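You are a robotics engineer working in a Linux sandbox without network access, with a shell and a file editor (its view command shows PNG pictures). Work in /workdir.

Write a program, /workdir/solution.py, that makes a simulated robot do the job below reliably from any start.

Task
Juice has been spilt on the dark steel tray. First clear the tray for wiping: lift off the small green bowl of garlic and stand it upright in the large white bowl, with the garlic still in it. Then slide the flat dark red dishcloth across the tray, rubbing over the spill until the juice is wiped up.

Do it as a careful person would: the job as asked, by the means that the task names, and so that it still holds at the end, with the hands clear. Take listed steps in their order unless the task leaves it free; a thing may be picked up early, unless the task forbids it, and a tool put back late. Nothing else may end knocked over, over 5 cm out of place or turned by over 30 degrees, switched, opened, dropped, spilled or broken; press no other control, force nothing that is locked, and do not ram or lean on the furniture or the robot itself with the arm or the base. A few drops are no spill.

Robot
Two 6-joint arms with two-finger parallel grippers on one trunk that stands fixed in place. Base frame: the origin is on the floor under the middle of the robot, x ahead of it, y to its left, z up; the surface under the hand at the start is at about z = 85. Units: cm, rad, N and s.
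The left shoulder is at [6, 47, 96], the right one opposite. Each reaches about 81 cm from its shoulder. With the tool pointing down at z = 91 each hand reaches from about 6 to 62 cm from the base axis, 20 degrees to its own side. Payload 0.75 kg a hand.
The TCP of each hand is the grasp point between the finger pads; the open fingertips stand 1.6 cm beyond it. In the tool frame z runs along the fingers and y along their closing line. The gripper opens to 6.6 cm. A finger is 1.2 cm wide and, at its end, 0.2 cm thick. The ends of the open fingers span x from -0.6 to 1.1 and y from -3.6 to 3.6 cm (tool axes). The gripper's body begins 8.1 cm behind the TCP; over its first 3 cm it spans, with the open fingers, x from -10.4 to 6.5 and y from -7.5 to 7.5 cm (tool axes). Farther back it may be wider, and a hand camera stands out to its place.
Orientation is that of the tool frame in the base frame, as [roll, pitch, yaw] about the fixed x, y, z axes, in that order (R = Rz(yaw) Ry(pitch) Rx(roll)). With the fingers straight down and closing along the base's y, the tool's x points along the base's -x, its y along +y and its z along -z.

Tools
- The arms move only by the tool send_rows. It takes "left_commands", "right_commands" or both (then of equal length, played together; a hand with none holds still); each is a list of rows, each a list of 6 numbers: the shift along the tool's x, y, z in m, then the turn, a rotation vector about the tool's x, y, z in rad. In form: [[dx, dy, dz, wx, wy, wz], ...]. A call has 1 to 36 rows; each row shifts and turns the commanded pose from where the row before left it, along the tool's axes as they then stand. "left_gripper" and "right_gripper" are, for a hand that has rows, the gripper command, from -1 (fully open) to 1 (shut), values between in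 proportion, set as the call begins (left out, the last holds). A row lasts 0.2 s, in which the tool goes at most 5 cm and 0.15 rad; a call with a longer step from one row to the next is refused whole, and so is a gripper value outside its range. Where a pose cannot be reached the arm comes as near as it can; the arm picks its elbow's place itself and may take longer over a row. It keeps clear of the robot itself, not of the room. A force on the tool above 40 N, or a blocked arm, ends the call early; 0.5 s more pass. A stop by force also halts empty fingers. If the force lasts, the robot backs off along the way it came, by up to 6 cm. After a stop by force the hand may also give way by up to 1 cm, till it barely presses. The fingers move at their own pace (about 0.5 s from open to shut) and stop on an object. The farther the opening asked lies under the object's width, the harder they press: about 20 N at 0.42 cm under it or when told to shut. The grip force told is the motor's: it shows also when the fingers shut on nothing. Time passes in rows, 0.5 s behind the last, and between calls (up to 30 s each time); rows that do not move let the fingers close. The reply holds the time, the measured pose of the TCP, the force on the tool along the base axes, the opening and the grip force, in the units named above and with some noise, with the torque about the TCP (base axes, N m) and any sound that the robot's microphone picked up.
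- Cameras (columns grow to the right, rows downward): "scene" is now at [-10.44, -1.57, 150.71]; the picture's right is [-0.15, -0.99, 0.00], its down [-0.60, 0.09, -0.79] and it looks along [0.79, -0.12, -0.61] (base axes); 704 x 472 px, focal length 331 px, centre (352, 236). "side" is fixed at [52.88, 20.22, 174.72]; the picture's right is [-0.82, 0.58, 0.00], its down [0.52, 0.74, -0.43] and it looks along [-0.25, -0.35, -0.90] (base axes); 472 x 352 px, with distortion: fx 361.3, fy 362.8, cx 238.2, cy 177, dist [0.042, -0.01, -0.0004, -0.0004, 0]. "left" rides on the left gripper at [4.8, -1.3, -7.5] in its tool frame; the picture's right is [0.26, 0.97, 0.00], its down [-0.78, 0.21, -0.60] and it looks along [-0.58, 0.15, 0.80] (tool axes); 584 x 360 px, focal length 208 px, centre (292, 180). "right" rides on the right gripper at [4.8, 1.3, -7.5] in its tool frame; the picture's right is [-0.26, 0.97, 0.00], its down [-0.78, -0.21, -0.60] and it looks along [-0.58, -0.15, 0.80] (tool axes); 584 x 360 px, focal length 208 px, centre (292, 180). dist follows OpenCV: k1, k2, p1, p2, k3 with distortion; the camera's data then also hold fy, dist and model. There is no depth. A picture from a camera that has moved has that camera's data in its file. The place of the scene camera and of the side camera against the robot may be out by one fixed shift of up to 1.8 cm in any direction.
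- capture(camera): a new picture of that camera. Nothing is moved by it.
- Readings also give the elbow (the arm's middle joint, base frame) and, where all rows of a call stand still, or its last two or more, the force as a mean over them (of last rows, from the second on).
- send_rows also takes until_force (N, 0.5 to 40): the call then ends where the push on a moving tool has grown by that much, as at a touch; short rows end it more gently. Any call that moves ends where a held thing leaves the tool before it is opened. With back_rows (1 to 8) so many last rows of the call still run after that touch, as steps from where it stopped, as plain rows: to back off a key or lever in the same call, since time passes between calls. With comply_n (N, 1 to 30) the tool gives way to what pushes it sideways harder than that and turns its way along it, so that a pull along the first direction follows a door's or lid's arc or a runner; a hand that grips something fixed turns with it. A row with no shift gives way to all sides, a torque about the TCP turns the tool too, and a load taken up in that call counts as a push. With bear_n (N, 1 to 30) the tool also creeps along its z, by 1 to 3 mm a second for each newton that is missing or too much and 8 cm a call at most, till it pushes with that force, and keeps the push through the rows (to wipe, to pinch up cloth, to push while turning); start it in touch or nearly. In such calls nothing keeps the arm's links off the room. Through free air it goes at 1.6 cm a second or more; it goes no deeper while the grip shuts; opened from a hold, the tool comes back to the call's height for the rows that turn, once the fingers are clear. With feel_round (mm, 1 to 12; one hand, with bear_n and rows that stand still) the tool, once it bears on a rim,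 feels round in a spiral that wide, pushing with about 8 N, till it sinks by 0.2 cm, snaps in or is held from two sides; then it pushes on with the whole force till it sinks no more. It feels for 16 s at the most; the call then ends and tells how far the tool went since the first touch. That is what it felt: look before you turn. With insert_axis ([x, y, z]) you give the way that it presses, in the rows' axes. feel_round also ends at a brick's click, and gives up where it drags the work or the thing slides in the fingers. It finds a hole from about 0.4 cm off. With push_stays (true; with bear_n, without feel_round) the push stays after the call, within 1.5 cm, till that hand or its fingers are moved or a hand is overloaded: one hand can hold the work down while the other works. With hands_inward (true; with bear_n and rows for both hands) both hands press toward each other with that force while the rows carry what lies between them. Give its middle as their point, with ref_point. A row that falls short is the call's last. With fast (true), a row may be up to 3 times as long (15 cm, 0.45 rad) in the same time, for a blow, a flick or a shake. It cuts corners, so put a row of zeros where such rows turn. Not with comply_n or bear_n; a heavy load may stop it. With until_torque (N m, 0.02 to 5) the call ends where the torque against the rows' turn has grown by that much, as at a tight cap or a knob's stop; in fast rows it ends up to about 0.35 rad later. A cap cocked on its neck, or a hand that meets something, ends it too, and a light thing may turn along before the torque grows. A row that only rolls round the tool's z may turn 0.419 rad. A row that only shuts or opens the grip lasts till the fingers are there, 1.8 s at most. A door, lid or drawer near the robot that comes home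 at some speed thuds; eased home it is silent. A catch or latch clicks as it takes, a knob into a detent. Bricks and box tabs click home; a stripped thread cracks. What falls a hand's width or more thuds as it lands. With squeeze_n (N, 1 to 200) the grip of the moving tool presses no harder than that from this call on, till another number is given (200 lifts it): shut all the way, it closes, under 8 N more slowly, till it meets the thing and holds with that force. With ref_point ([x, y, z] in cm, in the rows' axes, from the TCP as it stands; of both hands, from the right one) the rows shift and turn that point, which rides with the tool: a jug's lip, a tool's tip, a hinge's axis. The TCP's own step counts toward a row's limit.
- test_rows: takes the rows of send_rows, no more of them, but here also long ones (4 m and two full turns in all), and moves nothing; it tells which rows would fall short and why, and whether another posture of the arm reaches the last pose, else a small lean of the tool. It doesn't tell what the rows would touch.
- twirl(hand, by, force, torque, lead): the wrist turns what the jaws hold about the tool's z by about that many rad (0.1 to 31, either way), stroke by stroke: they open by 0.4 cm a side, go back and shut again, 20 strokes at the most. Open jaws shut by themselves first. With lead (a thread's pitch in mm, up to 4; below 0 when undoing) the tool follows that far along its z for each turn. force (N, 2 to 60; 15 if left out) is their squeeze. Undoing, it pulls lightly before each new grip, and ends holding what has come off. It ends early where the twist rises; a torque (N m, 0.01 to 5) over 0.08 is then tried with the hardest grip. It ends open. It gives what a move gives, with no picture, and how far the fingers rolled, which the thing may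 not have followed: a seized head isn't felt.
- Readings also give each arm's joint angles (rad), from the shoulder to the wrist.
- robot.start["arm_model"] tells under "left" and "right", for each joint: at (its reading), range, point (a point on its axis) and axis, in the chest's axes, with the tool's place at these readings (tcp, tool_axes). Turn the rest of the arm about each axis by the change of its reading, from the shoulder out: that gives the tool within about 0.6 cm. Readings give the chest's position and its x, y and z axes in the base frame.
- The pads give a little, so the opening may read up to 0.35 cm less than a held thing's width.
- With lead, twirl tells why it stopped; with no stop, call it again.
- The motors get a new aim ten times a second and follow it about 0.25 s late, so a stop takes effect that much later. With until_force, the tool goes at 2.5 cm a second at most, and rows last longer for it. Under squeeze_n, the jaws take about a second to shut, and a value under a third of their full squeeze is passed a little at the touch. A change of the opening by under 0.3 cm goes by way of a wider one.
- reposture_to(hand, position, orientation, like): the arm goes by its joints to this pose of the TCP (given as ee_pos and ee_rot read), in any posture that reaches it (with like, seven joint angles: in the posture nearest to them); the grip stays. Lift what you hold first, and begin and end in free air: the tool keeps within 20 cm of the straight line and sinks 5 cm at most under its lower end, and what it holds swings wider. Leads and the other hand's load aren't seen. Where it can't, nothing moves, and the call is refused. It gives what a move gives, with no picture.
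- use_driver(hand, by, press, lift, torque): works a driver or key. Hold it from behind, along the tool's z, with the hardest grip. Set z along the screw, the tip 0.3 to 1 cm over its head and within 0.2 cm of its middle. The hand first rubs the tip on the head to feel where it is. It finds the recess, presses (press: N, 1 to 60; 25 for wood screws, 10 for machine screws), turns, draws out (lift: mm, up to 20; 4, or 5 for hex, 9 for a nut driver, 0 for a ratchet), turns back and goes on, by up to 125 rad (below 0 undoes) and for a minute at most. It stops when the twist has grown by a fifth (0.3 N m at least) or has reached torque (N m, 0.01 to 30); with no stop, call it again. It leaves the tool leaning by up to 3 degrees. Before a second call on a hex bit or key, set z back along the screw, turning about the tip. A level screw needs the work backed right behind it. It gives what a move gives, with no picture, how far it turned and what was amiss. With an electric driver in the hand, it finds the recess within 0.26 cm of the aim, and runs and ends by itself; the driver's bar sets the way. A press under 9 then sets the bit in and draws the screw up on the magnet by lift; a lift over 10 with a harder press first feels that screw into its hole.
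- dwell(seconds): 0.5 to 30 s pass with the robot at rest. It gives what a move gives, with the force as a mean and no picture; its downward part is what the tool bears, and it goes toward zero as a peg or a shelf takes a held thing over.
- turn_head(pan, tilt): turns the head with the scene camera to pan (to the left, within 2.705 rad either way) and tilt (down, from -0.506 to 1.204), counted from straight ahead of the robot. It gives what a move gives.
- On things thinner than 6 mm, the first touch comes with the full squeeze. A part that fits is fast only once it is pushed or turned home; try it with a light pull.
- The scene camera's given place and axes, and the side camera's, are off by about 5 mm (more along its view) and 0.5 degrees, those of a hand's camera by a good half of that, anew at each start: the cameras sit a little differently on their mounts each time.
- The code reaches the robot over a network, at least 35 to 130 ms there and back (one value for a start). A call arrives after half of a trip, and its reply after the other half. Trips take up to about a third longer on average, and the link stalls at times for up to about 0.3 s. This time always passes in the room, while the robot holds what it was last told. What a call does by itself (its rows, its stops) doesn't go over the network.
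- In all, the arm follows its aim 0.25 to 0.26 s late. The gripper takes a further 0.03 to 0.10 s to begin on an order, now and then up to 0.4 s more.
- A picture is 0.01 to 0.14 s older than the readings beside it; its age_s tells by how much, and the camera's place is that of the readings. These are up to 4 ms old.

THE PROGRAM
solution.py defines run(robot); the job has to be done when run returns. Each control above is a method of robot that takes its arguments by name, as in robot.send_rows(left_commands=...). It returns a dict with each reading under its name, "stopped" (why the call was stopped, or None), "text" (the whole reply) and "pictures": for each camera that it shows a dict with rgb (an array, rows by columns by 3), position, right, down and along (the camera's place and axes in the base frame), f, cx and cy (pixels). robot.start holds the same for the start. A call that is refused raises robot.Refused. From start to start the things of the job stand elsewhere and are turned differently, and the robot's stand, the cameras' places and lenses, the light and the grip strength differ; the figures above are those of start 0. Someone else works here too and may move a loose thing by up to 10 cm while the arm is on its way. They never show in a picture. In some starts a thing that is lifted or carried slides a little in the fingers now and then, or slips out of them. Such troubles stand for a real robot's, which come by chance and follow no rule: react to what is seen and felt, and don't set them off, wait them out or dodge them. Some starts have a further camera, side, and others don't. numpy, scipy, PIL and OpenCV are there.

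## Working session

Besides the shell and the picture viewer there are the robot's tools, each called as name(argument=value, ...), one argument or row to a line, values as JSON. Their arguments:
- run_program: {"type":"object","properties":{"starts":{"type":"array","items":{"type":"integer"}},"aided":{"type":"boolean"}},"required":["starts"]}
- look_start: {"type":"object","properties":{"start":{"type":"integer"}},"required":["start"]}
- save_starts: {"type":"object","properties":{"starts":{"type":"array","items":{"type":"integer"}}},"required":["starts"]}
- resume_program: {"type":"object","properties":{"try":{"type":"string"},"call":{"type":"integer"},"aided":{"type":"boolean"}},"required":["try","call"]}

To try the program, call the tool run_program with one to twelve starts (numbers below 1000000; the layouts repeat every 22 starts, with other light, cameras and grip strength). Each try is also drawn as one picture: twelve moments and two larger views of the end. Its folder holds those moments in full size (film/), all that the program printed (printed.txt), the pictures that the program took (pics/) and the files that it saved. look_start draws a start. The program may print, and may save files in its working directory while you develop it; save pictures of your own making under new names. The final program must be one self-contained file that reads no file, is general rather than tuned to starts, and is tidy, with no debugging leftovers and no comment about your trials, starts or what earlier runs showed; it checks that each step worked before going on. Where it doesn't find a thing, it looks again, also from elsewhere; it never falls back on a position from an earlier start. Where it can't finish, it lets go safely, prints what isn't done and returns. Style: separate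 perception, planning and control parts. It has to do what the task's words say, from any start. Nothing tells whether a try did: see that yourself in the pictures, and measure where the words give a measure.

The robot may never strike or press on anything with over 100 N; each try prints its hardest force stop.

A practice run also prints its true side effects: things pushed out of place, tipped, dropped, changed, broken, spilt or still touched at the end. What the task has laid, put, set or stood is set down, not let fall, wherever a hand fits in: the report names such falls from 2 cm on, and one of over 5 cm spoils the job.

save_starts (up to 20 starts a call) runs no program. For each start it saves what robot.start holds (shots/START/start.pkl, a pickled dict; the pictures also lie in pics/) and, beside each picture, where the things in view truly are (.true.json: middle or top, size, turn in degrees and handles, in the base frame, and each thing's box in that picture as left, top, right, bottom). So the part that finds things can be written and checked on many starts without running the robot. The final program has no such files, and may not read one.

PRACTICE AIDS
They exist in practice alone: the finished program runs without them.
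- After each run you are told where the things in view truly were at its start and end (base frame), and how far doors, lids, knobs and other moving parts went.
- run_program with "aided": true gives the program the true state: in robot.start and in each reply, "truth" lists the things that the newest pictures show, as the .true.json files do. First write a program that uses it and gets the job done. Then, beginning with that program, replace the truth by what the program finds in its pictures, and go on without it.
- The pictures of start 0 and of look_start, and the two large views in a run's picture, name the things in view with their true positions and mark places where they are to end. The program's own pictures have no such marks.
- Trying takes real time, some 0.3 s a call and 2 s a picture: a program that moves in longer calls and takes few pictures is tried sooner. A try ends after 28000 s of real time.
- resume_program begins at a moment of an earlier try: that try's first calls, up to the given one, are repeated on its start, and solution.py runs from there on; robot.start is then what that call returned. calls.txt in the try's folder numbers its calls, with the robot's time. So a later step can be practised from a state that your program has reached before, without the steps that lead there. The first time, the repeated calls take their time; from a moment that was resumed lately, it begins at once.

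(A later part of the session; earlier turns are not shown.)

run_program(
  starts=[0,1,2,3,5,7,10,11],
  aided=true,
)

```text
start 0: the program ran to its end; ended at 95 s after 61 calls; force stops 0; side effects: none; picture: runs/012_start0/film.png
truly, at the start (base frame, cm): green bowl middle [56.5, 5.1, 88.0], turned -90.0 degrees; mince bowl top [41.4, -28.7, 85.7], turned 10.0 degrees; dark red dishcloth middle [41.7, 1.8, 86.0], its own corners [[35.6, 8.3, 85.7], [35.5, -4.2, 85.7], [36.0, -4.5, 86.3], [35.9, 8.0, 86.3]], 52% lying open; large white bowl middle [41.4, -28.7, 89.3], turned 10.0 degrees; cooker power key middle [35.3, 36.4, 91.0], slid to -0.0 (shut 0.0, open 0.2); cooker more key middle [35.3, 39.7, 91.0], slid to -0.0 (shut 0.0, open 0.2); chopper cord middle [57.8, 22.8, 95.5]; dark steel tray middle [50.5, 13.1, 85.8], turned -90.0 degrees; cooker less key middle [35.3, 42.8, 91.0], slid to -0.0 (shut 0.0, open 0.2); brown bowl middle [29.5, -50.5, 87.6], turned -90.0 degrees; steel stock pot middle [55.5, 47.4, 100.5], turned -90.0 degrees; black induction cooker middle [50.7, 47.3, 88.0], turned -90.0 degrees
truly, at the end (base frame, cm): green bowl middle [42.0, -27.9, 88.3], turned -105.0 degrees; mince bowl top [41.4, -28.7, 85.7], turned 10.0 degrees; dark red dishcloth middle [42.4, 3.3, 85.9], its own corners [[36.3, 9.8, 85.7], [36.2, -2.7, 85.7], [36.7, -3.0, 86.3], [36.7, 9.5, 86.3]], 54% lying open; cooker more key middle [35.3, 39.7, 91.0], slid to -0.0 (shut 0.0, open 0.2); cooker less key middle [35.3, 42.8, 91.0], slid to -0.0 (shut 0.0, open 0.2); cooker power key middle [35.3, 36.4, 91.0], slid to -0.0 (shut 0.0, open 0.2); brown bowl middle [29.5, -50.5, 87.6], turned -90.0 degrees; large white bowl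 middle [41.4, -28.7, 89.3], turned 10.0 degrees; steel stock pot middle [55.5, 47.4, 100.5], turned -90.0 degrees; teal chopper lid middle [33.1, 73.1, 99.2], turned -66.0 degrees; black induction cooker middle [50.7, 47.3, 88.0], turned -90.0 degrees; soup spoon middle [36.0, -62.0, 85.9], turned -2.0 degrees; steel chopper bowl middle [33.1, 73.1, 91.6], turned -66.0 degrees; chopper cord middle [57.8, 22.8, 95.5]
truly, parts that move: cooker power key slides from 0 (shut) to 2 (open) mm: -0 at the start, -0 to -0 on the way, -0 at the end; cooker more key slides from 0 (shut) to 2 (open) mm: -0 at the start, -0 to -0 on the way, -0 at the end; cooker less key slides from 0 (shut) to 2 (open) mm: -0 at the start, -0 to -0 on the way, -0 at the end; top right drawer unit drawer slides from 0 (shut) to 495 (open) mm: 0 at the start, 0 to 0 on the way, 0 at the end; second right drawer unit drawer slides from 0 (shut) to 495 (open) mm: 0 at the start, 0 to 0 on the way, 0 at the end; top left drawer unit drawer slides from 0 (shut) to 495 (open) mm: 0 at the start, 0 to 0 on the way, 0 at the end
 * juice 0.00

start 1: the program ran to its end; ended at 125 s after 88 calls; force stops 0; side effects: none; picture: runs/012_start1/film.png
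truly, at the start (base frame, cm): green bowl middle [56.5, 5.1, 88.0], turned -90.0 degrees; mince bowl top [49.5, -24.6, 85.7], turned -61.0 degrees; dark red dishcloth middle [41.7, 1.8, 86.0], its own corners [[35.6, 8.2, 85.7], [35.5, -4.2, 85.7], [36.0, -4.5, 86.3], [35.9, 8.0, 86.3]], 52% lying open; crescent key middle [31.8, 72.4, 117.3], slid to -0.0 (shut 0.0, open 0.3); round middle key middle [33.1, 73.1, 117.3], slid to -0.0 (shut 0.0, open 0.3); pulse key middle [34.4, 73.8, 117.3], slid to -0.0 (shut 0.0, open 0.3); teal chopper motor middle [31.2, 72.1, 108.3], turned -152.0 degrees; teal chopper lid middle [33.1, 73.1, 99.2], turned -66.0 degrees; steel chopper bowl middle [33.1, 73.1, 91.6], turned -66.0 degrees; white chopper spindle middle [33.1, 73.1, 93.1], turned -90.0 degrees; large white bowl middle [49.5, -24.6, 89.3], turned -61.0 degrees; cooker less key middle [35.3, 42.8, 91.0], slid to -0.0 (shut 0.0, open 0.2); cooker more key middle [35.3, 39.7, 91.0], slid to -0.0 (shut 0.0, open 0.2); steel stock pot middle [55.5, 47.4, 100.5], turned -90.0 degrees; cooker power key middle [35.3, 36.4, 91.0], slid to -0.0 (shut 0.0, open 0.2); dark steel tray middle [50.5, 13.1, 85.8], turned -90.0 degrees
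truly, at the end (base frame, cm): green bowl middle [49.8, -23.8, 88.3], turned -106.0 degrees; mince bowl top [49.5, -24.6, 85.7], turned -61.0 degrees; dark red dishcloth middle [43.0, 3.0, 85.9], its own corners [[37.5, 9.9, 85.7], [36.4, -2.5, 85.7], [36.8, -2.8, 86.3], [37.7, 9.6, 86.3]], 54% lying open; cooker more key middle [35.3, 39.7, 91.0], slid to -0.0 (shut 0.0, open 0.2); cooker power key middle [35.3, 36.4, 91.0], slid to -0.0 (shut 0.0, open 0.2); cooker less key middle [35.3, 42.8, 91.0], slid to -0.0 (shut 0.0, open 0.2); brown bowl middle [29.5, -50.5, 87.6], turned -90.0 degrees; crescent key middle [31.8, 72.4, 117.3], slid to -0.0 (shut 0.0, open 0.3); round middle key middle [33.1, 73.1, 117.3], slid to -0.0 (shut 0.0, open 0.3); teal chopper motor middle [31.2, 72.1, 108.3], turned -152.0 degrees; pulse key middle [34.4, 73.8, 117.3], slid to -0.0 (shut 0.0, open 0.3); steel stock pot middle [55.5, 47.4, 100.5], turned -90.0 degrees; teal chopper lid middle [33.1, 73.1, 99.2], turned -66.0 degrees; soup spoon middle [36.0, -62.0, 85.9], turned -2.0 degrees; black induction cooker middle [50.7, 47.3, 88.0], turned -90.0 degrees; large white bowl middle [49.5, -24.6, 89.3], turned -61.0 degrees
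truly, parts that move: crescent key slides from 0 (shut) to 3 (open) mm: -0 at the start, -0 to -0 on the way, -0 at the end; round middle key slides from 0 (shut) to 3 (open) mm: -0 at the start, -0 to -0 on the way, -0 at the end; pulse key slides from 0 (shut) to 3 (open) mm: -0 at the start, -0 to -0 on the way, -0 at the end; cooker less key slides from 0 (shut) to 2 (open) mm: -0 at the start, -0 to -0 on the way, -0 at the end; cooker more key slides from 0 (shut) to 2 (open) mm: -0 at the start, -0 to -0 on the way, -0 at the end; cooker power key slides from 0 (shut) to 2 (open) mm: -0 at the start, -0 to -0 on the way, -0 at the end; top right drawer unit drawer slides from 0 (shut) to 495 (open) mm: 0 at the start, 0 to 0 on the way, 0 at the end
 * juice 0.00

start 2: the program ran to its end; ended at 97 s after 61 calls; force stops 0; side effects: none; picture: runs/012_start2/film.png
truly, at the start (base frame, cm): green bowl middle [56.5, 5.1, 88.0], turned -90.0 degrees; mince bowl top [28.4, -28.3, 85.7], turned 98.0 degrees; dark red dishcloth middle [41.7, 1.8, 86.0], its own corners [[35.6, 8.3, 85.7], [35.5, -4.2, 85.7], [36.0, -4.5, 86.3], [35.9, 8.0, 86.3]], 52% lying open; crescent key middle [31.8, 72.4, 117.3], slid to -0.0 (shut 0.0, open 0.3); round middle key middle [33.1, 73.1, 117.3], slid to -0.0 (shut 0.0, open 0.3); pulse key middle [34.4, 73.8, 117.3], slid to -0.0 (shut 0.0, open 0.3); teal chopper motor middle [31.2, 72.1, 108.3], turned -152.0 degrees; teal chopper lid middle [33.1, 73.1, 99.2], turned -66.0 degrees; steel chopper bowl middle [33.1, 73.1, 91.6], turned -66.0 degrees; white chopper spindle middle [33.1, 73.1, 93.1], turned -90.0 degrees; large white bowl middle [28.4, -28.3, 89.3], turned 98.0 degrees;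 cooker less key middle [35.3, 42.8, 91.0], slid to -0.0 (shut 0.0, open 0.2); cooker more key middle [35.3, 39.7, 91.0], slid to -0.0 (shut 0.0, open 0.2); steel stock pot middle [55.5, 47.4, 100.5], turned -90.0 degrees; cooker power key middle [35.3, 36.4, 91.0], slid to -0.0 (shut 0.0, open 0.2); black induction cooker middle [50.7, 47.3, 88.0], turned -90.0 degrees
truly, at the end (base frame, cm): green bowl middle [28.5, -26.5, 88.3], turned -100.0 degrees; mince bowl top [28.4, -28.3, 85.7], turned 98.0 degrees; dark red dishcloth middle [42.6, 2.7, 85.9], its own corners [[36.7, 9.2, 85.7], [36.3, -3.2, 85.7], [36.8, -3.5, 86.3], [36.9, 8.9, 86.3]], 54% lying open; cooker more key middle [35.3, 39.7, 91.0], slid to -0.0 (shut 0.0, open 0.2); cooker power key middle [35.3, 36.4, 91.0], slid to -0.0 (shut 0.0, open 0.2); cooker less key middle [35.3, 42.8, 91.0], slid to -0.0 (shut 0.0, open 0.2); large white bowl middle [28.4, -28.3, 89.3], turned 98.0 degrees; brown bowl middle [29.5, -50.5, 87.6], turned -90.0 degrees; teal chopper motor middle [31.2, 72.1, 108.3], turned -152.0 degrees; steel stock pot middle [55.5, 47.4, 100.5], turned -90.0 degrees; teal chopper lid middle [33.1, 73.1, 99.2], turned -66.0 degrees; soup spoon middle [36.0, -62.0, 85.9], turned -2.0 degrees; black induction cooker middle [50.7, 47.3, 88.0], turned -90.0 degrees; steel chopper bowl middle [33.1, 73.1, 91.6], turned -66.0 degrees; white chopper spindle middle [33.1, 73.1, 93.1], turned -90.0 degrees; chopper cord middle [57.8, 22.8, 95.5]
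truly, parts that move: crescent key slides from 0 (shut) to 3 (open) mm: -0 at the start, -0 to -0 on the way, -0 at the end; round middle key slides from 0 (shut) to 3 (open) mm: -0 at the start, -0 to -0 on the way, -0 at the end; pulse key slides from 0 (shut) to 3 (open) mm: -0 at the start, -0 to -0 on the way, -0 at the end; cooker less key slides from 0 (shut) to 2 (open) mm: -0 at the start, -0 to -0 on the way, -0 at the end; cooker more key slides from 0 (shut) to 2 (open) mm: -0 at the start, -0 to -0 on the way, -0 at the end; cooker power key slides from 0 (shut) to 2 (open) mm: -0 at the start, -0 to -0 on the way, -0 at the end; top right drawer unit drawer slides from 0 (shut) to 495 (open) mm: 0 at the start, 0 to 0 on the way, 0 at the end
 * juice 0.00

start 3: the program ran to its end; ended at 100 s after 61 calls; force stops 0; side effects: none; picture: runs/012_start3/film.png
truly, at the start (base frame, cm): green bowl middle [56.5, 0.1, 88.0], turned -90.0 degrees; mince bowl top [49.3, -30.3, 85.7], turned -80.0 degrees; dark red dishcloth middle [41.7, -3.2, 86.0], its own corners [[35.6, 3.2, 85.7], [35.5, -9.2, 85.7], [36.0, -9.5, 86.3], [35.9, 3.0, 86.3]], 52% lying open; cooker power key middle [35.3, 31.4, 91.0], slid to -0.0 (shut 0.0, open 0.2); dark steel tray middle [50.5, 8.1, 85.8], turned -90.0 degrees; cooker more key middle [35.3, 34.7, 91.0], slid to -0.0 (shut 0.0, open 0.2); chopper cord middle [57.8, 17.8, 95.5]; cooker less key middle [35.3, 37.8, 91.0], slid to -0.0 (shut 0.0, open 0.2); large white bowl middle [49.3, -30.3, 89.3], turned -80.0 degrees; steel stock pot middle [55.5, 42.4, 100.5], turned -90.0 degrees
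truly, at the end (base frame, cm): green bowl middle [50.3, -29.7, 88.3], turned -107.0 degrees; mince bowl top [49.3, -30.3, 85.7], turned -80.0 degrees; dark red dishcloth middle [42.6, -2.2, 85.9], its own corners [[36.5, 4.3, 85.7], [36.4, -8.2, 85.7], [36.9, -8.5, 86.3], [36.8, 4.0, 86.3]], 53% lying open; cooker less key middle [35.3, 37.8, 91.0], slid to -0.0 (shut 0.0, open 0.2); cooker more key middle [35.3, 34.7, 91.0], slid to -0.0 (shut 0.0, open 0.2); cooker power key middle [35.3, 31.4, 91.0], slid to -0.0 (shut 0.0, open 0.2); brown bowl middle [29.5, -55.5, 87.6], turned -90.0 degrees; teal chopper lid middle [33.1, 68.1, 99.2], turned -66.0 degrees; steel stock pot middle [55.5, 42.4, 100.5], turned -90.0 degrees; steel chopper bowl middle [33.1, 68.1, 91.6], turned -66.0 degrees; large white bowl middle [49.3, -30.3, 89.3], turned -80.0 degrees; black induction cooker middle [50.7, 42.3, 88.0], turned -90.0 degrees; soup spoon middle [36.0, -67.0, 85.9], turned -2.0 degrees
truly, parts that move: cooker power key slides from 0 (shut) to 2 (open) mm: -0 at the start, -0 to -0 on the way, -0 at the end; cooker more key slides from 0 (shut) to 2 (open) mm: -0 at the start, -0 to -0 on the way, -0 at the end; cooker less key slides from 0 (shut) to 2 (open) mm: -0 at the start, -0 to -0 on the way, -0 at the end; top right drawer unit drawer slides from 0 (shut) to 495 (open) mm: 0 at the start, 0 to 0 on the way, 0 at the end; top left drawer unit drawer slides from 0 (shut) to 495 (open) mm: 0 at the start, 0 to 0 on the way, 0 at the end
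 * juice 0.00

start 5: the program ran to its end; ended at 93 s after 61 calls; force stops 0; side effects: none; picture: runs/012_start5/film.png
truly, at the start (base frame, cm): green bowl middle [56.5, 5.1, 88.0], turned -90.0 degrees; mince bowl top [46.1, -29.6, 85.7], turned -73.0 degrees; dark red dishcloth middle [41.7, 1.8, 86.0], its own corners [[35.6, 8.2, 85.7], [35.5, -4.2, 85.7], [36.0, -4.5, 86.3], [35.9, 8.0, 86.3]], 52% lying open; crescent key middle [31.8, 72.4, 117.3], slid to -0.0 (shut 0.0, open 0.3); round middle key middle [33.1, 73.1, 117.3], slid to -0.0 (shut 0.0, open 0.3); pulse key middle [34.4, 73.8, 117.3], slid to -0.0 (shut 0.0, open 0.3); teal chopper motor middle [31.2, 72.1, 108.3], turned -152.0 degrees; teal chopper lid middle [33.1, 73.1, 99.2], turned -66.0 degrees; steel chopper bowl middle [33.1, 73.1, 91.6], turned -66.0 degrees; white chopper spindle middle [33.1, 73.1, 93.1], turned -90.0 degrees; large white bowl middle [46.1, -29.6, 89.3], turned -73.0 degrees; cooker less key middle [35.3, 42.8, 91.0], slid to -0.0 (shut 0.0, open 0.2); cooker more key middle [35.3, 39.7, 91.0], slid to -0.0 (shut 0.0, open 0.2); steel stock pot middle [55.5, 47.4, 100.5], turned -90.0 degrees; cooker power key middle [35.3, 36.4, 91.0], slid to -0.0 (shut 0.0, open 0.2); black induction cooker middle [50.7, 47.3, 88.0], turned -90.0 degrees
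truly, at the end (base frame, cm): green bowl middle [46.9, -28.6, 88.3], turned -114.0 degrees; mince bowl top [46.1, -29.6, 85.7], turned -73.0 degrees; dark red dishcloth middle [42.5, 2.4, 85.9], its own corners [[36.5, 8.9, 85.7], [36.2, -3.6, 85.7], [36.7, -3.8, 86.3], [36.8, 8.6, 86.3]], 53% lying open; cooker more key middle [35.3, 39.7, 91.0], slid to -0.0 (shut 0.0, open 0.2); cooker power key middle [35.3, 36.4, 91.0], slid to -0.0 (shut 0.0, open 0.2); cooker less key middle [35.3, 42.8, 91.0], slid to -0.0 (shut 0.0, open 0.2); brown bowl middle [29.5, -50.5, 87.6], turned -90.0 degrees; crescent key middle [31.8, 72.4, 117.3], slid to -0.0 (shut 0.0, open 0.3); round middle key middle [33.1, 73.1, 117.3], slid to -0.0 (shut 0.0, open 0.3); teal chopper motor middle [31.2, 72.1, 108.3], turned -152.0 degrees; large white bowl middle [46.1, -29.6, 89.3], turned -73.0 degrees; pulse key middle [34.4, 73.8, 117.3], slid to -0.0 (shut 0.0, open 0.3); steel stock pot middle [55.5, 47.4, 100.5], turned -90.0 degrees; teal chopper lid middle [33.1, 73.1, 99.2], turned -66.0 degrees; soup spoon middle [36.0, -62.0, 85.9], turned -2.0 degrees; black induction cooker middle [50.7, 47.3, 88.0], turned -90.0 degrees
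truly, parts that move: crescent key slides from 0 (shut) to 3 (open) mm: -0 at the start, -0 to -0 on the way, -0 at the end; round middle key slides from 0 (shut) to 3 (open) mm: -0 at the start, -0 to -0 on the way, -0 at the end; pulse key slides from 0 (shut) to 3 (open) mm: -0 at the start, -0 to -0 on the way, -0 at the end; cooker less key slides from 0 (shut) to 2 (open) mm: -0 at the start, -0 to -0 on the way, -0 at the end; cooker more key slides from 0 (shut) to 2 (open) mm: -0 at the start, -0 to -0 on the way, -0 at the end; cooker power key slides from 0 (shut) to 2 (open) mm: -0 at the start, -0 to -0 on the way, -0 at the end; top right drawer unit drawer slides from 0 (shut) to 495 (open) mm: 0 at the start, 0 to 0 on the way, 0 at the end
 * juice 0.00

start 7: the program ran to its end; ended at 95 s after 61 calls; force stops 0; side effects: none; picture: runs/012_start7/film.png
truly, at the start (base frame, cm): green bowl middle [56.5, 5.1, 88.0], turned -90.0 degrees; mince bowl top [36.3, -25.3, 85.7], turned 176.0 degrees; dark red dishcloth middle [41.7, 1.8, 86.0], its own corners [[35.6, 8.2, 85.7], [35.5, -4.2, 85.7], [36.0, -4.5, 86.3], [35.9, 8.0, 86.3]], 52% lying open; crescent key middle [31.8, 72.4, 117.3], slid to -0.0 (shut 0.0, open 0.3); round middle key middle [33.1, 73.1, 117.3], slid to -0.0 (shut 0.0, open 0.3); pulse key middle [34.4, 73.8, 117.3], slid to -0.0 (shut 0.0, open 0.3); teal chopper motor middle [31.2, 72.1, 108.3], turned -152.0 degrees; teal chopper lid middle [33.1, 73.1, 99.2], turned -66.0 degrees; large white bowl middle [36.3, -25.3, 89.3], turned 176.0 degrees; steel chopper bowl middle [33.1, 73.1, 91.6], turned -66.0 degrees; white chopper spindle middle [33.1, 73.1, 93.1], turned -90.0 degrees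; cooker less key middle [35.3, 42.8, 91.0], slid to -0.0 (shut 0.0, open 0.2); cooker more key middle [35.3, 39.7, 91.0], slid to -0.0 (shut 0.0, open 0.2); steel stock pot middle [55.5, 47.4, 100.5], turned -90.0 degrees; cooker power key middle [35.3, 36.4, 91.0], slid to -0.0 (shut 0.0, open 0.2); dark steel tray middle [50.5, 13.1, 85.8], turned -90.0 degrees
truly, at the end (base frame, cm): green bowl middle [37.4, -24.8, 88.3], turned -105.0 degrees; mince bowl top [36.3, -25.3, 85.7], turned 176.0 degrees; dark red dishcloth middle [42.1, 3.3, 85.9], its own corners [[36.2, 9.8, 85.7], [35.8, -2.7, 85.7], [36.3, -2.9, 86.3], [36.4, 9.5, 86.3]], 54% lying open; cooker more key middle [35.3, 39.7, 91.0], slid to -0.0 (shut 0.0, open 0.2); cooker power key middle [35.3, 36.4, 91.0], slid to -0.0 (shut 0.0, open 0.2); cooker less key middle [35.3, 42.8, 91.0], slid to -0.0 (shut 0.0, open 0.2); brown bowl middle [29.5, -50.5, 87.6], turned -90.0 degrees; large white bowl middle [36.3, -25.3, 89.3], turned 176.0 degrees; crescent key middle [31.8, 72.4, 117.3], slid to -0.0 (shut 0.0, open 0.3); round middle key middle [33.1, 73.1, 117.3], slid to -0.0 (shut 0.0, open 0.3); teal chopper motor middle [31.2, 72.1, 108.3], turned -152.0 degrees; pulse key middle [34.4, 73.8, 117.3], slid to -0.0 (shut 0.0, open 0.3); steel stock pot middle [55.5, 47.4, 100.5], turned -90.0 degrees; teal chopper lid middle [33.1, 73.1, 99.2], turned -66.0 degrees; soup spoon middle [36.0, -62.0, 85.9], turned -2.0 degrees; black induction cooker middle [50.7, 47.3, 88.0], turned -90.0 degrees
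truly, parts that move: crescent key slides from 0 (shut) to 3 (open) mm: -0 at the start, -0 to -0 on the way, -0 at the end; round middle key slides from 0 (shut) to 3 (open) mm: -0 at the start, -0 to -0 on the way, -0 at the end; pulse key slides from 0 (shut) to 3 (open) mm: -0 at the start, -0 to -0 on the way, -0 at the end; cooker less key slides from 0 (shut) to 2 (open) mm: -0 at the start, -0 to -0 on the way, -0 at the end; cooker more key slides from 0 (shut) to 2 (open) mm: -0 at the start, -0 to -0 on the way, -0 at the end; cooker power key slides from 0 (shut) to 2 (open) mm: -0 at the start, -0 to -0 on the way, -0 at the end; top right drawer unit drawer slides from 0 (shut) to 495 (open) mm: 0 at the start, 0 to 0 on the way, 0 at the end; top left drawer unit drawer slides from 0 (shut) to 495 (open) mm: 0 at the start, 0 to 0 on the way, 0 at the end
 * juice 0.00

start 10: the program ran to its end; ended at 98 s after 61 calls; force stops 0; side effects: none; picture: runs/012_start10/film.png
truly, at the start (base frame, cm): green bowl middle [56.5, 5.1, 88.0], turned -90.0 degrees; mince bowl top [49.3, -19.9, 85.7], turned -175.0 degrees; dark red dishcloth middle [41.7, 1.8, 86.0], its own corners [[35.6, 8.2, 85.7], [35.5, -4.2, 85.7], [36.0, -4.5, 86.3], [35.9, 8.0, 86.3]], 52% lying open; crescent key middle [31.8, 72.4, 117.3], slid to -0.0 (shut 0.0, open 0.3); round middle key middle [33.1, 73.1, 117.3], slid to -0.0 (shut 0.0, open 0.3); pulse key middle [34.4, 73.8, 117.3], slid to -0.0 (shut 0.0, open 0.3); teal chopper motor middle [31.2, 72.1, 108.3], turned -152.0 degrees; teal chopper lid middle [33.1, 73.1, 99.2], turned -66.0 degrees; steel chopper bowl middle [33.1, 73.1, 91.6], turned -66.0 degrees; white chopper spindle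 middle [33.1, 73.1, 93.1], turned -90.0 degrees; large white bowl middle [49.3, -19.9, 89.3], turned -175.0 degrees; cooker less key middle [35.3, 42.8, 91.0], slid to -0.0 (shut 0.0, open 0.2); cooker more key middle [35.3, 39.7, 91.0], slid to -0.0 (shut 0.0, open 0.2); steel stock pot middle [55.5, 47.4, 100.5], turned -90.0 degrees; cooker power key middle [35.3, 36.4, 91.0], slid to -0.0 (shut 0.0, open 0.2); dark steel tray middle [50.5, 13.1, 85.8], turned -90.0 degrees
truly, at the end (base frame, cm): green bowl middle [50.5, -19.0, 88.3], turned -100.0 degrees; mince bowl top [49.3, -19.9, 85.7], turned -175.0 degrees; dark red dishcloth middle [42.5, 3.0, 85.9], its own corners [[36.5, 9.5, 85.7], [36.3, -3.0, 85.7], [36.8, -3.2, 86.3], [36.8, 9.2, 86.3]], 53% lying open; cooker more key middle [35.3, 39.7, 91.0], slid to -0.0 (shut 0.0, open 0.2); cooker power key middle [35.3, 36.4, 91.0], slid to -0.0 (shut 0.0, open 0.2); cooker less key middle [35.3, 42.8, 91.0], slid to -0.0 (shut 0.0, open 0.2); brown bowl middle [29.5, -50.5, 87.6], turned -90.0 degrees; steel stock pot middle [55.5, 47.4, 100.5], turned -90.0 degrees; teal chopper lid middle [33.1, 73.1, 99.2], turned -66.0 degrees; soup spoon middle [36.0, -62.0, 85.9], turned -2.0 degrees; black induction cooker middle [50.7, 47.3, 88.0], turned -90.0 degrees; large white bowl middle [49.3, -19.9, 89.3], turned -175.0 degrees; steel chopper bowl middle [33.1, 73.1, 91.6], turned -66.0 degrees; chopper cord middle [57.8, 22.8, 95.5]
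truly, parts that move: crescent key slides from 0 (shut) to 3 (open) mm: -0 at the start, -0 to -0 on the way, -0 at the end; round middle key slides from 0 (shut) to 3 (open) mm: -0 at the start, -0 to -0 on the way, -0 at the end; pulse key slides from 0 (shut) to 3 (open) mm: -0 at the start, -0 to -0 on the way, -0 at the end; cooker less key slides from 0 (shut) to 2 (open) mm: -0 at the start, -0 to -0 on the way, -0 at the end; cooker more key slides from 0 (shut) to 2 (open) mm: -0 at the start, -0 to -0 on the way, -0 at the end; cooker power key slides from 0 (shut) to 2 (open) mm: -0 at the start, -0 to -0 on the way, -0 at the end; top right drawer unit drawer slides from 0 (shut) to 495 (open) mm: 0 at the start, 0 to 0 on the way, 0 at the end; top left drawer unit drawer slides from 0 (shut) to 495 (open) mm: 0 at the start, 0 to 0 on the way, 0 at the end
 * juice 0.00

start 11: the program ran to its end; ended at 78 s after 60 calls; force stops 0; side effects: none; picture: runs/012_start11/film.png
truly, at the start (base frame, cm): green bowl middle [61.5, 5.1, 88.0], turned -90.0 degrees; mince bowl top [54.1, -26.6, 85.7], turned -156.0 degrees; dark red dishcloth middle [46.7, 1.8, 86.0], its own corners [[40.6, 8.3, 85.7], [40.5, -4.2, 85.7], [41.0, -4.5, 86.3], [40.9, 8.0, 86.3]], 52% lying open; cooker power key middle [40.3, 36.4, 91.0], slid to -0.0 (shut 0.0, open 0.2); cooker more key middle [40.3, 39.7, 91.0], slid to -0.0 (shut 0.0, open 0.2); dark steel tray middle [55.5, 13.1, 85.8], turned -90.0 degrees; large white bowl middle [54.1, -26.6, 89.3], turned -156.0 degrees; cooker less key middle [40.3, 42.8, 91.0], slid to -0.0 (shut 0.0, open 0.2); chopper cord middle [62.8, 22.8, 95.5]
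truly, at the end (base frame, cm): green bowl middle [61.5, 5.1, 88.0], turned -90.0 degrees; mince bowl top [54.1, -26.6, 85.7], turned -156.0 degrees; dark red dishcloth middle [47.1, 3.3, 86.0], its own corners [[41.1, 9.8, 85.7], [40.7, -2.7, 85.7], [41.4, -3.0, 86.3], [41.4, 9.5, 86.3]], 54% lying open; cooker more key middle [40.3, 39.7, 91.0], slid to -0.0 (shut 0.0, open 0.2); cooker less key middle [40.3, 42.8, 91.0], slid to -0.0 (shut 0.0, open 0.2); cooker power key middle [40.3, 36.4, 91.0], slid to -0.0 (shut 0.0, open 0.2); teal chopper motor middle [36.2, 72.1, 108.3], turned -152.0 degrees; teal chopper lid middle [38.1, 73.1, 99.2], turned -66.0 degrees; brown bowl middle [34.5, -50.5, 87.6], turned -90.0 degrees; steel stock pot middle [60.5, 47.4, 100.5], turned -90.0 degrees; steel chopper bowl middle [38.1, 73.1, 91.6], turned -66.0 degrees; black induction cooker middle [55.7, 47.3, 88.0], turned -90.0 degrees; white chopper spindle middle [38.1, 73.1, 93.1], turned -90.0 degrees
truly, parts that move: cooker power key slides from 0 (shut) to 2 (open) mm: -0 at the start, -0 to -0 on the way, -0 at the end; cooker more key slides from 0 (shut) to 2 (open) mm: -0 at the start, -0 to -0 on the way, -0 at the end; cooker less key slides from 0 (shut) to 2 (open) mm: -0 at the start, -0 to -0 on the way, -0 at the end; top left drawer unit drawer slides from 0 (shut) to 495 (open) mm: 0 at the start, 0 to 0 on the way, 0 at the end
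 * juice 0.00
```

```bash
cd /workdir && cut -c1-200 runs/012_start11/log.txt | head -24; echo; cut -c1-200 runs/012_start1/log.txt | head -64
```

```text
1 l 10 t 2.6 [21.37, 39.81, 112.88] F [7.3, -3.5, 6.2] w 6.6 0.1 q4 1.873 
2 r 10 t 5.3 [21.0, -39.74, 113.11] F [7.5, 5.5, 8.1] w 6.6 0.1 q4 1.868 
4 capture scene G[61.5, 5.1, 88.0] tilt 0 yaw -90.0 C[46.7, 1.8, 86.0] tilt None yaw None W[54.1, -26.6, 89.3] tilt 0 yaw -156.0
5 capture side
 * scene Rim[63.18  6.38 90.7 ] n[-0.  0.  1.] s0.38 Rim[ 55.4 -26.5  93.6] n[0. 0. 1.] s0.42
Trying again: the green bowl is out of reach.
6 capture right
7 capture scene
8 capture side
9 r 2 t 8.8 [20.91, -39.85, 113.07] F [5.8, 4.7, 6.1] w 1.98 0.1 q4 1.871 
10 r 7 t 10.9 [20.82, -40.42, 122.74] F [-6.3, -0.4, -14.0] w 1.98 0.0 q4 1.433 
11 r 5 t 11.7 [20.7, -40.55, 123.09] F [-7.0, -1.0, -14.8] w 1.98 0.2 q4 1.414 
12 capture scene
13 capture side
 * scene Rim[63.09  6.57 90.7 ] n[-0. -0.  1.] s0.37 Rim[ 55.  -26.   93.6] n[0. 0. 1.] s0.43
Trying again: the green bowl is out of reach.
14 capture right
15 capture scene
16 capture side
17 r 2 t 14.0 [20.71, -40.55, 123.14] F [-6.3, 0.0, -12.9] w 1.98 0.1 q4 1.412 
18 r 7 t 14.9 [20.71, -40.53, 123.16] F [-6.9, -1.4, -14.0] w 1.98 0.1 q4 1.41 
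19 r 5 t 15.8 [20.75, -40.55, 123.29] F [-6.7, -0.3, -15.4] w 1.98 0.0 q4 1.405 
20 capture scene
21 capture side

1 l 9 t 2.4 [20.96, 40.05, 113.12] F [1.7, -1.0, 8.2] w 6.6 0.1 q4 1.869 
2 r 10 t 5.0 [21.11, -39.89, 112.86] F [9.2, 5.9, 6.4] w 6.6 0.0 q4 1.876 
4 capture scene G[56.5, 5.1, 88.0] tilt 0 yaw -90.0 C[41.7, 1.8, 86.0] tilt None yaw None W[49.5, -24.6, 89.3] tilt 0 yaw -61.0
5 capture side
 * scene Rim[56.27  5.18 90.7 ] n[-0.  0.  1.] s0.53 Rim[ 48.5 -25.1  93.6] n[0. 0. 1.] s0.47
6 r 18 t 11.0 [48.16, -3.48, 98.96] F [-12.0, -13.0, -2.6] w 4.2 0.1 q4 1.19 
7 capture right T[50.5, 13.1, 85.8] tilt 0 yaw -90.0
 * look 11.00 Rim[56.84  4.11 90.35] n[ 0.06 -0.06  1.  ] s0.85 lean 34.47
8 r 7 t 13.1 [51.37, -0.78, 92.82] F [-15.5, -15.0, -0.1] w 4.2 0.1 q4 1.025 
9 capture right
 * look 4.00 Rim[56.94  4.1  90.44] n[ 0.05 -0.06  1.  ] s0.74 lean 33.32
10 r 4 t 14.6 [53.35, 0.38, 89.47] F [-19.7, -18.7, -1.5] w 4.2 0.1 q4 0.895 
11 capture right
 * look 0.00 Rim[57.    4.21 90.46] n[0. 0. 1.] s0.59 lean 33.32
 * pinch error [ 0.11  0.04 -0.03]
12 r 2 t 15.9 [53.44, 0.35, 89.47] F [-18.8, -19.4, -1.6] w 2.4 0.1 q4 0.89 
13 r 1 t 17.7 [53.46, 0.4, 89.39] F [-7.8, -7.1, 1.8] w 0.75 3.0 q4 0.887 
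14 r 1 t 19.0 [53.42, 0.43, 89.24] F [-11.1, -9.6, -0.2] w 0.33 10.0 q4 0.885 
15 r 1 t 19.8 [53.42, 0.43, 89.22] F [-11.1, -10.5, 0.1] w 0.33 9.7 q4 0.885 
16 r 1 t 20.5 [53.42, 0.42, 89.2] F [-9.5, -10.1, 0.2] w 0.33 10.2 q4 0.885 
17 r 1 t 21.8 [53.43, 0.41, 89.21] F [-8.2, -8.0, 0.5] w 0.33 13.0 q4 0.885 
18 r 1 t 22.6 [53.44, 0.4, 89.19] F [-8.2, -8.6, 0.3] w 0.31 22.3 q4 0.885 
 * shift [ 0.73 -0.97  0.  ]
19 r 5 t 24.2 [52.34, -0.69, 90.64] F [19.9, 18.1, -5.9] w 0.31 22.1 q4 0.932 
20 capture right G[55.2, 4.1, 90.4] tilt 15 yaw -87.0
 * held Rim[0.34 5.03 0.65] n[ 0.    0.27 -0.96] s0.44 base Rim[55.4   2.84 92.66] n[-0.18 -0.19  0.96] s0.44 tilt 15.23
21 r 5 t 25.9 [48.79, -4.6, 93.7] F [-1.5, 0.2, -9.5] w 0.33 21.7 q4 0.801 
22 capture right G[51.5, -0.1, 88.6] tilt 13 yaw -88.0
 * held Rim[0.39 4.56 3.7 ] n[ 0.02  0.48 -0.88] s0.46 base Rim[52.27 -0.53 91.25] n[0.17 0.18 0.97] s0.46 tilt 14.13
23 capture scene
 * sight Rim[ 49.33 -26.17  93.6 ] n[0. 0. 1.] s0.28 Rim[52.18 -0.57 91.28] n[0.15 0.17 0.97] s0.28
24 r 6 t 27.6 [48.77, -6.78, 98.28] F [-18.6, -18.2, -6.2] w 0.0 17.5 q4 0.887 stopped in row 5 (right hand): the held thing left the tool; the commanded pose is now the measured one
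Trying again: the right arm's move ended early: stopped in row 5 (right hand): the held thing left the tool; the commanded pose is now the measured one.
25 capture right G[50.4, -2.0, 88.1] tilt 1 yaw -89.0 C[41.3, 2.0, 86.0] tilt None yaw None
26 capture scene
27 capture side
28 r 2 t 29.0 [48.83, -6.64, 98.29] F [-11.2, -12.3, -5.0] w 2.0 0.1 q4 0.869 
29 r 7 t 31.0 [47.39, -7.98, 105.73] F [-0.8, -0.5, -8.0] w 2.0 0.1 q4 0.62 
30 r 13 t 34.2 [21.42, -39.46, 112.84] F [6.9, 5.0, 7.0] w 2.0 0.1 q4 1.871 
31 capture scene
32 capture side
 * scene Rim[50.99 -2.56 90.7 ] n[0. 0. 1.] s0.36 Rim[ 49.4 -26.1  93.6] n[0. 0. 1.] s0.46
33 r 16 t 38.4 [44.63, -8.68, 100.71] F [2.3, 1.6, 6.4] w 4.2 0.1 q4 1.189 
34 capture right
 * look 11.00 Rim[51.08 -3.24 90.58] n[-0.    0.03  1.  ] s0.77 lean 19.00
35 r 7 t 40.5 [46.28, -7.6, 93.41] F [1.2, 1.4, 6.2] w 4.2 0.1 q4 1.253 
36 capture right
 * look 4.00 Rim[50.92 -2.95 90.53] n[-0.    0.03  1.  ] s0.60 lean 19.00
37 r 4 t 42.0 [47.07, -6.93, 89.01] F [-13.7, -12.7, 0.4] w 4.2 0.0 q4 1.25 
38 capture right
 * look 0.00 Rim[50.82 -2.84 90.61] n[-0.01  0.    1.  ] s0.49 lean 19.00
 * pinch error [ 0.28  0.46 -0.54]
39 r 2 t 43.3 [47.12, -6.89, 89.0] F [-12.5, -11.9, 1.5] w 2.4 0.0 q4 1.248 
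40 r 1 t 45.8 [47.21, -6.49, 89.17] F [-3.1, -3.1, 2.6] w 0.4 4.0 q4 1.237 
41 r 1 t 46.5 [47.2, -6.49, 89.15] F [-3.6, -3.0, 2.3] w 0.4 3.7 q4 1.237 
42 r 1 t 47.8 [47.2, -6.49, 89.13] F [-3.7, -2.8, 3.2] w 0.37 6.0 q4 1.239 
43 r 1 t 49.1 [47.21, -6.55, 89.07] F [-4.7, -3.7, 1.8] w 0.33 10.0 q4 1.239 
44 r 1 t 49.9 [47.21, -6.56, 89.06] F [-5.3, -4.3, 1.6] w 0.33 13.2 q4 1.239 
45 r 1 t 51.2 [47.21, -6.55, 89.05] F [-5.0, -3.7, 1.9] w 0.31 22.6 q4 1.237 
 * shift [ 0.66 -1.21  0.  ]
46 r 5 t 52.8 [46.05, -7.73, 90.92] F [16.5, 17.8, -6.0] w 0.31 21.7 q4 1.258 
47 capture right G[48.9, -3.3, 89.9] tilt 1 yaw -89.0 C[41.0, 1.7, 86.0] tilt None yaw None T[50.4, 12.9, 85.8] tilt 0 yaw -90.0
 * held Rim[ 0.24  5.05 -0.04] n[ 0.    0.26 -0.97] s0.46 base Rim[49.31 -4.16 92.41] n[-0.02 -0.02  1.  ] s0.46 tilt 1.63
48 r 3 t 54.0 [47.67, -6.4, 95.06] F [-19.2, -17.5, -5.9] w 0.31 21.5 q4 0.878 
```

```bash
cd /workdir && sed -n 64,108p runs/012_start1/log.txt | cut -c1-170; for s in 0 2 3 5 7 10; do echo == $s; grep -E "held|capture right G|touched|set down" runs/012_start$s/log.txt | sed -e 's/base Rim//' -e 's/capture right//' | cut -c1-125 | paste -sd' ' | sed 's/ \([0-9]*  G\)/\n\1/g' | cut -c1-170; done
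```

```text
48 r 3 t 54.0 [47.67, -6.4, 95.06] F [-19.2, -17.5, -5.9] w 0.31 21.5 q4 0.878 
49 capture right G[50.5, -2.1, 93.6] tilt 4 yaw -89.0
 * held Rim[ 0.19  5.08 -0.04] n[ 0.    0.27 -0.96] s0.46 base Rim[51.07 -2.78 96.17] n[0.04 0.04 1.  ] s0.46 tilt 3.34
50 capture scene
 * sight Rim[ 49.23 -26.28  93.6 ] n[0. 0. 1.] s0.28 Rim[51.3  -3.13 96.18] n[0.05 0.05 1.  ] s0.29
51 r 3 t 55.5 [47.81, -9.18, 97.37] F [21.6, 18.9, 0.9] w 0.31 22.5 q4 0.904 
52 capture right G[50.8, -5.1, 95.8] tilt 6 yaw -91.0
 * held Rim[ 0.19  5.04 -0.03] n[ 0.    0.27 -0.96] s0.47 base Rim[51.32 -5.68 98.3 ] n[0.07 0.06 1.  ] s0.47 tilt 5.28
53 capture scene
 * sight Rim[ 49.7  -25.73  93.6 ] n[0. 0. 1.] s0.36 Rim[51.35 -5.72 98.3 ] n[0.08 0.06 0.99] s0.39
54 r 10 t 58.4 [46.45, -27.64, 100.47] F [17.1, 8.5, -0.7] w 0.31 21.6 q4 1.525 
55 capture right G[50.4, -24.6, 99.0] tilt 6 yaw -107.0
 * held Rim[ 0.25  5.03 -0.05] n[ 0.    0.27 -0.96] s0.46 base Rim[ 50.76 -25.23 101.45] n[0.08 0.04 1.  ] s0.46 tilt 4.81
56 capture scene
 * sight Rim[ 49.47 -25.99  93.6 ] n[0. 0. 1.] s0.34 Rim[ 51.54 -25.65 101.41] n[0.07 0.03 1.  ] s0.28
57 r 7 t 60.7 [45.54, -27.49, 95.1] F [1.8, 0.4, 4.9] w 0.31 22.0 q4 1.719 
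58 capture right G[49.6, -24.3, 93.8] tilt 4 yaw -107.0
 * held Rim[ 0.25  5.08 -0.05] n[ 0.    0.27 -0.96] s0.45 base Rim[ 49.84 -25.03  96.27] n[0.05 0.02 1.  ] s0.45 tilt 2.88
59 capture scene G[49.6, -24.3, 93.7] tilt 4 yaw -107.0
 * sight Rim[ 48.09 -24.96  93.6 ] n[0. 0. 1.] s0.35 Rim[ 49.36 -25.06  96.29] n[0.04 0.   1.  ] s0.33
 * from the head Rim[ 48.57 -24.94  93.6 ] n[0. 0. 1.] s0.35
60 r 6 t 62.7 [45.44, -27.24, 91.58] F [1.5, -0.1, 4.8] w 0.31 21.7 q4 1.784 
61 capture right G[49.5, -24.0, 90.2] tilt 3 yaw -107.0
62 r 11 t 65.7 [45.75, -27.07, 89.42] F [-1.8, -1.0, -1.8] w 0.31 22.4 q4 1.819 stopped in row 11 (right hand): the force on the tool changed by as much as was asked; the
 * touched True
63 capture right G[49.8, -23.8, 88.4] tilt 0 yaw -106.0
 * held Rim[ 0.26  5.04 -0.25] n[ 0.02  0.23 -0.97] s0.47 base Rim[ 49.95 -24.66  90.86] n[-0.01  0.01  1.  ] s0.47 tilt 0.87
64 r 2 t 67.1 [45.75, -27.08, 89.42] F [2.0, 0.7, -0.4] w 1.52 0.0 q4 1.819 
65 capture right G[49.8, -23.8, 88.3] tilt 0 yaw -106.0
66 r 10 t 69.8 [44.51, -27.68, 99.05] F [1.2, 0.5, -8.8] w 1.52 0.0 q4 1.665 
67 capture right
 * set down Rim[ 50.08 -24.76  90.95] n[-0.02  0.    1.  ] s0.68
68 r 13 t 73.1 [21.2, -39.94, 112.98] F [9.0, 2.1, 6.5] w 1.52 0.0 q4 1.873 
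69 capture scene
70 capture side
 * scene Rim[ 49.51 -24.34  90.7 ] n[-0.  0.  1.] s0.50 Rim[ 48.5 -25.2  93.6] n[0. 0. 1.] s0.47
71 capture scene
 * juice 46.25 Rect[50.  12.7] [32.5 38.5] 0 Rect[40.39  1.31] [11.91 12.89] -5
72 l 13 t 77.5 [38.34, 4.12, 98.07] F [1.0, -1.3, 5.3] w 4.99 0.1 q4 1.187 
73 capture left
 * cloth Rect[40.84  1.92] [12.14 13.12] -1
74 l 3 t 78.8 [39.3, 2.76, 92.29] F [2.9, -3.6, 5.5] w 4.99 0.1 q4 1.22 
75 capture left
 * cloth Rect[40.85  1.73] [12.12 13.1 ] -1
76 l 4 t 80.3 [39.77, 2.11, 89.09] F [-1.4, 1.1, 3.7] w 4.99 0.1 q4 1.22 
== 0
20  G[55.6, 4.8, 90.9] tilt 17 yaw -86.0  * held Rim[0.4  5.43 0.87] n[ 0.03  0.28 -0.96] s0.44 [54.74  4.88 93.02] n[-0.21 -0.19  0.96] s0.44 tilt 16.46
22  G[50.8, 0.2, 91.7] tilt 2 yaw -85.0  * held Rim[0.41 5.45 0.8 ] n[ 0.03  0.28 -0.96] s0.46 [50.8   0.51 93.94] n[0.03 0.03 1.  ] s0.46 tilt 2.39
25  G[47.2, -10.4, 99.2] tilt 4 yaw -89.0  * held Rim[0.39 5.43 0.84] n[ 0.03  0.29 -0.96] s0.45 [ 47.43 -10.1  101.48] n[0.07 0.06 1.  ] s0.45 tilt 5.26
28  G[41.2, -28.9, 99.3] tilt 3 yaw -104.0  * held Rim[0.39 5.42 0.89] n[ 0.03  0.28 -0.96] s0.46 [ 41.45 -28.84 101.64] n[0.05 0.02 1.  ] s0.46 tilt 3.22
31  G[41.9, -28.0, 94.3] tilt 2 yaw -104.0  * held Rim[0.39 5.43 0.93] n[ 0.03  0.28 -0.96] s0.45 [ 42.09 -27.8   96.59] n[0.03 0.01 1.  ] s0.45 tilt 2.01
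34  G[42.0, -27.9, 90.4] tilt 2 yaw -105.0  * touched True
36  G[42.1, -27.9, 88.3] tilt 0 yaw -105.0  * held Rim[0.41 5.42 0.69] n[ 0.03  0.25 -0.97] s0.47 [ 42.05 -27.56  90.7 ] n[0.01 0.   1.  ] s0.47 tilt 0.35
38  G[42.0, -27.9, 88.3] tilt 0 yaw -104.0
40  G[42.0, -27.9, 88.3] tilt 0 yaw -105.0  * set down Rim[ 42.08 -28.04  90.82] n[-0.01 -0.01  1.  ] s0.81
== 2
20  G[56.2, 4.3, 90.7] tilt 16 yaw -95.0  * held Rim[-0.31  5.29  1.06] n[ 0.03  0.29 -0.96] s0.52 [55.69  4.15 93.12] n[-0.21 -0.19  0.96] s0.52 tilt 16.30
22  G[50.9, -0.2, 91.5] tilt 3 yaw -94.0  * held Rim[-0.33  5.26  1.03] n[ 0.03  0.3  -0.95] s0.54 [51.13 -0.04 93.89] n[0.05 0.05 1.  ] s0.54 tilt 3.77
25  G[40.2, -12.7, 99.7] tilt 4 yaw -96.0  * held Rim[-0.37  5.23  1.  ] n[ 0.03  0.31 -0.95] s0.53 [ 40.64 -12.57 102.23] n[0.06 0.05 1.  ] s0.53 tilt 4.59
28  G[28.8, -27.2, 98.9] tilt 2 yaw -100.0  * held Rim[-0.31  5.23  1.03] n[ 0.02  0.3  -0.95] s0.52 [ 29.23 -27.33 101.47] n[0.04 0.02 1.  ] s0.52 tilt 2.64
31  G[28.1, -27.1, 94.0] tilt 2 yaw -100.0  * held Rim[-0.33  5.25  1.11] n[ 0.02  0.3  -0.95] s0.53 [ 28.5  -27.18  96.5 ] n[0.03 0.02 1.  ] s0.53 tilt 2.04
34  G[28.4, -26.8, 90.4] tilt 2 yaw -100.0  * touched True
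36  G[28.5, -26.5, 88.4] tilt 1 yaw -100.0  * held Rim[-0.29  5.28  0.94] n[ 0.03  0.26 -0.96] s0.53 [ 28.8  -26.42  90.86] n[-0.01 -0.01  1.  ] s0.53 tilt 0.72
38  G[28.5, -26.5, 88.3] tilt 0 yaw -100.0  * set down Rim[ 28.96 -26.87  90.88] n[-0.01  0.01  1.  ] s0.79
== 3
20  G[55.3, -0.4, 90.1] tilt 4 yaw -86.0  * held Rim[0.24 5.07 0.94] n[ 0.01  0.31 -0.95] s0.44 [54.96 -0.41 93.04] n[-0.07 -0.05  1.  ] s0.44 tilt 4.73
22  G[53.6, -2.4, 91.4] tilt 4 yaw -86.0  * held Rim[0.27 5.12 0.81] n[ 0.01  0.31 -0.95] s0.47 [53.43 -2.15 94.3 ] n[0.04 0.03 1.  ] s0.47 tilt 3.06
25  G[52.9, -10.8, 97.7] tilt 5 yaw -91.0  * held Rim[0.16 5.09 0.91] n[ 0.02  0.32 -0.95] s0.44 [ 52.83 -10.47 100.58] n[0.07 0.05 1.  ] s0.44 tilt 5.12
28  G[49.7, -30.4, 98.5] tilt 5 yaw -108.0  * held Rim[0.23 4.99 0.96] n[ 0.02  0.32 -0.95] s0.44 [ 49.64 -30.34 101.37] n[0.08 0.01 1.  ] s0.44 tilt 4.49
31  G[50.1, -30.1, 93.4] tilt 3 yaw -108.0  * held Rim[0.24 5.05 0.86] n[ 0.01  0.32 -0.95] s0.44 [ 49.98 -30.22  96.33] n[0.06 0.   1.  ] s0.44 tilt 3.28
34  G[50.3, -29.8, 89.9] tilt 3 yaw -108.0  * touched True
36  G[50.3, -29.7, 88.4] tilt 0 yaw -107.0  * held Rim[0.3  5.04 0.65] n[ 0.03  0.29 -0.96] s0.47 [ 50.12 -29.86  91.32] n[0. 0. 1.] s0.47 tilt 0.29
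38  G[50.3, -29.7, 88.3] tilt 0 yaw -107.0  * set down Rim[ 50.16 -29.85  91.4 ] n[-0.01 -0.01  1.  ] s0.71
== 5
20  G[55.8, 4.1, 90.5] tilt 15 yaw -90.0  * held Rim[-0.15  4.95  0.94] n[-0.04  0.27 -0.96] s0.47 [55.67  3.3  92.58] n[-0.16 -0.22  0.96] s0.47 tilt 15.61
22  G[51.1, -0.1, 91.5] tilt 2 yaw -91.0  * held Rim[-0.16  4.95  0.84] n[-0.04  0.29 -0.96] s0.47 [51.29 -0.41 93.76] n[0.04 0.02 1.  ] s0.47 tilt 2.53
25  G[50.1, -9.8, 99.6] tilt 4 yaw -97.0  * held Rim[-0.11  4.92  0.83] n[-0.04  0.29 -0.96] s0.47 [ 50.16 -10.05 101.9 ] n[0.06 0.05 1.  ] s0.47 tilt 4.70
28  G[47.0, -29.8, 99.2] tilt 4 yaw -114.0  * held Rim[-0.14  4.93  0.8 ] n[-0.04  0.28 -0.96] s0.46 [ 46.92 -29.99 101.36] n[0.07 0.01 1.  ] s0.46 tilt 3.86
31  G[46.6, -29.0, 94.3] tilt 3 yaw -113.0  * held Rim[-0.13  4.94  0.88] n[-0.04  0.28 -0.96] s0.47 [ 46.53 -29.3   96.44] n[0.04 0.01 1.  ] s0.47 tilt 2.67
34  G[46.6, -28.8, 90.6] tilt 3 yaw -113.0  * touched True
36  G[46.9, -28.6, 88.3] tilt 0 yaw -114.0  * held Rim[-0.16  4.93  0.71] n[-0.02  0.25 -0.97] s0.47 [ 46.67 -28.93  90.49] n[-0.    0.01  1.  ] s0.47 tilt 0.47  * set do
== 7
20  G[55.7, 4.6, 90.8] tilt 15 yaw -87.0  * held Rim[0.25 5.18 1.09] n[ 0.07  0.33 -0.94] s0.44 [54.17  5.4  93.44] n[-0.21 -0.13  0.97] s0.44 tilt 14.53
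22  G[50.9, 0.1, 90.9] tilt 6 yaw -89.0  * held Rim[0.07 5.17 1.17] n[ 0.01  0.34 -0.94] s0.46 [50.67  0.88 93.43] n[0.11 0.02 0.99] s0.46 tilt 6.36
25  G[46.0, -8.9, 99.2] tilt 5 yaw -95.0  * held Rim[-0.11  5.1   1.31] n[-0.03  0.33 -0.94] s0.47 [ 45.86  -8.23 101.84] n[0.08 0.02 1.  ] s0.47 tilt 4.78
28  G[35.7, -24.8, 98.7] tilt 4 yaw -103.0  * held Rim[-0.15  5.08  1.38] n[-0.03  0.32 -0.95] s0.46 [ 35.75 -24.27 101.4 ] n[0.05 0.03 1.  ] s0.46 tilt 3.39
31  G[36.8, -24.7, 93.8] tilt 2 yaw -104.0  * held Rim[-0.11  5.1   1.35] n[-0.03  0.33 -0.95] s0.47 [ 36.61 -24.13  96.59] n[0.03 0.01 1.  ] s0.47 tilt 2.01
34  G[37.1, -24.9, 90.1] tilt 2 yaw -104.0  * touched True
36  G[37.4, -24.8, 88.3] tilt 0 yaw -105.0  * held Rim[-0.09  5.1   1.17] n[-0.03  0.3  -0.95] s0.47 [ 37.   -24.08  91.13] n[-0.   -0.01  1.  ] s0.47 tilt 0.78  * set do
== 10
20  G[55.4, 4.6, 90.8] tilt 15 yaw -86.0  * held Rim[0.36 5.23 0.82] n[ 0.04  0.3  -0.95] s0.42 [54.32  4.6  93.45] n[-0.2  -0.15  0.97] s0.42 tilt 14.56
22  G[51.0, 0.0, 91.1] tilt 3 yaw -85.0  * held Rim[0.33 5.22 0.69] n[ 0.04  0.31 -0.95] s0.42 [50.9   0.34 93.75] n[0.05 0.05 1.  ] s0.42 tilt 4.07
25  G[50.0, -1.8, 97.6] tilt 4 yaw -85.0  * held Rim[0.35 5.25 0.79] n[ 0.05  0.31 -0.95] s0.42 [ 50.05  -1.43 100.32] n[0.05 0.06 1.  ] s0.42 tilt 4.32
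28  G[49.8, -19.9, 99.2] tilt 4 yaw -100.0  * held Rim[0.28 5.23 0.79] n[ 0.05  0.31 -0.95] s0.40 [ 49.82 -19.72 102.  ] n[0.08 0.04 1.  ] s0.40 tilt 5.00
31  G[50.2, -19.2, 93.6] tilt 2 yaw -100.0  * held Rim[0.37 5.24 0.86] n[ 0.05  0.31 -0.95] s0.42 [ 50.06 -19.02  96.46] n[0.04 0.02 1.  ] s0.42 tilt 2.41
34  G[50.3, -19.2, 89.9] tilt 2 yaw -100.0  * touched True
36  G[50.7, -19.0, 88.4] tilt 1 yaw -100.0  * held Rim[0.38 5.26 0.71] n[ 0.05  0.3  -0.95] s0.41 [ 50.39 -18.73  91.25] n[0.01 0.01 1.  ] s0.41 tilt 0.61
38  G[50.7, -19.0, 88.3] tilt 0 yaw -100.0
40  G[50.5, -19.0, 88.3] tilt 0 yaw -100.0  * set down Rim[ 50.46 -19.09  91.14] n[-0.01  0.01  1.  ] s0.82
```

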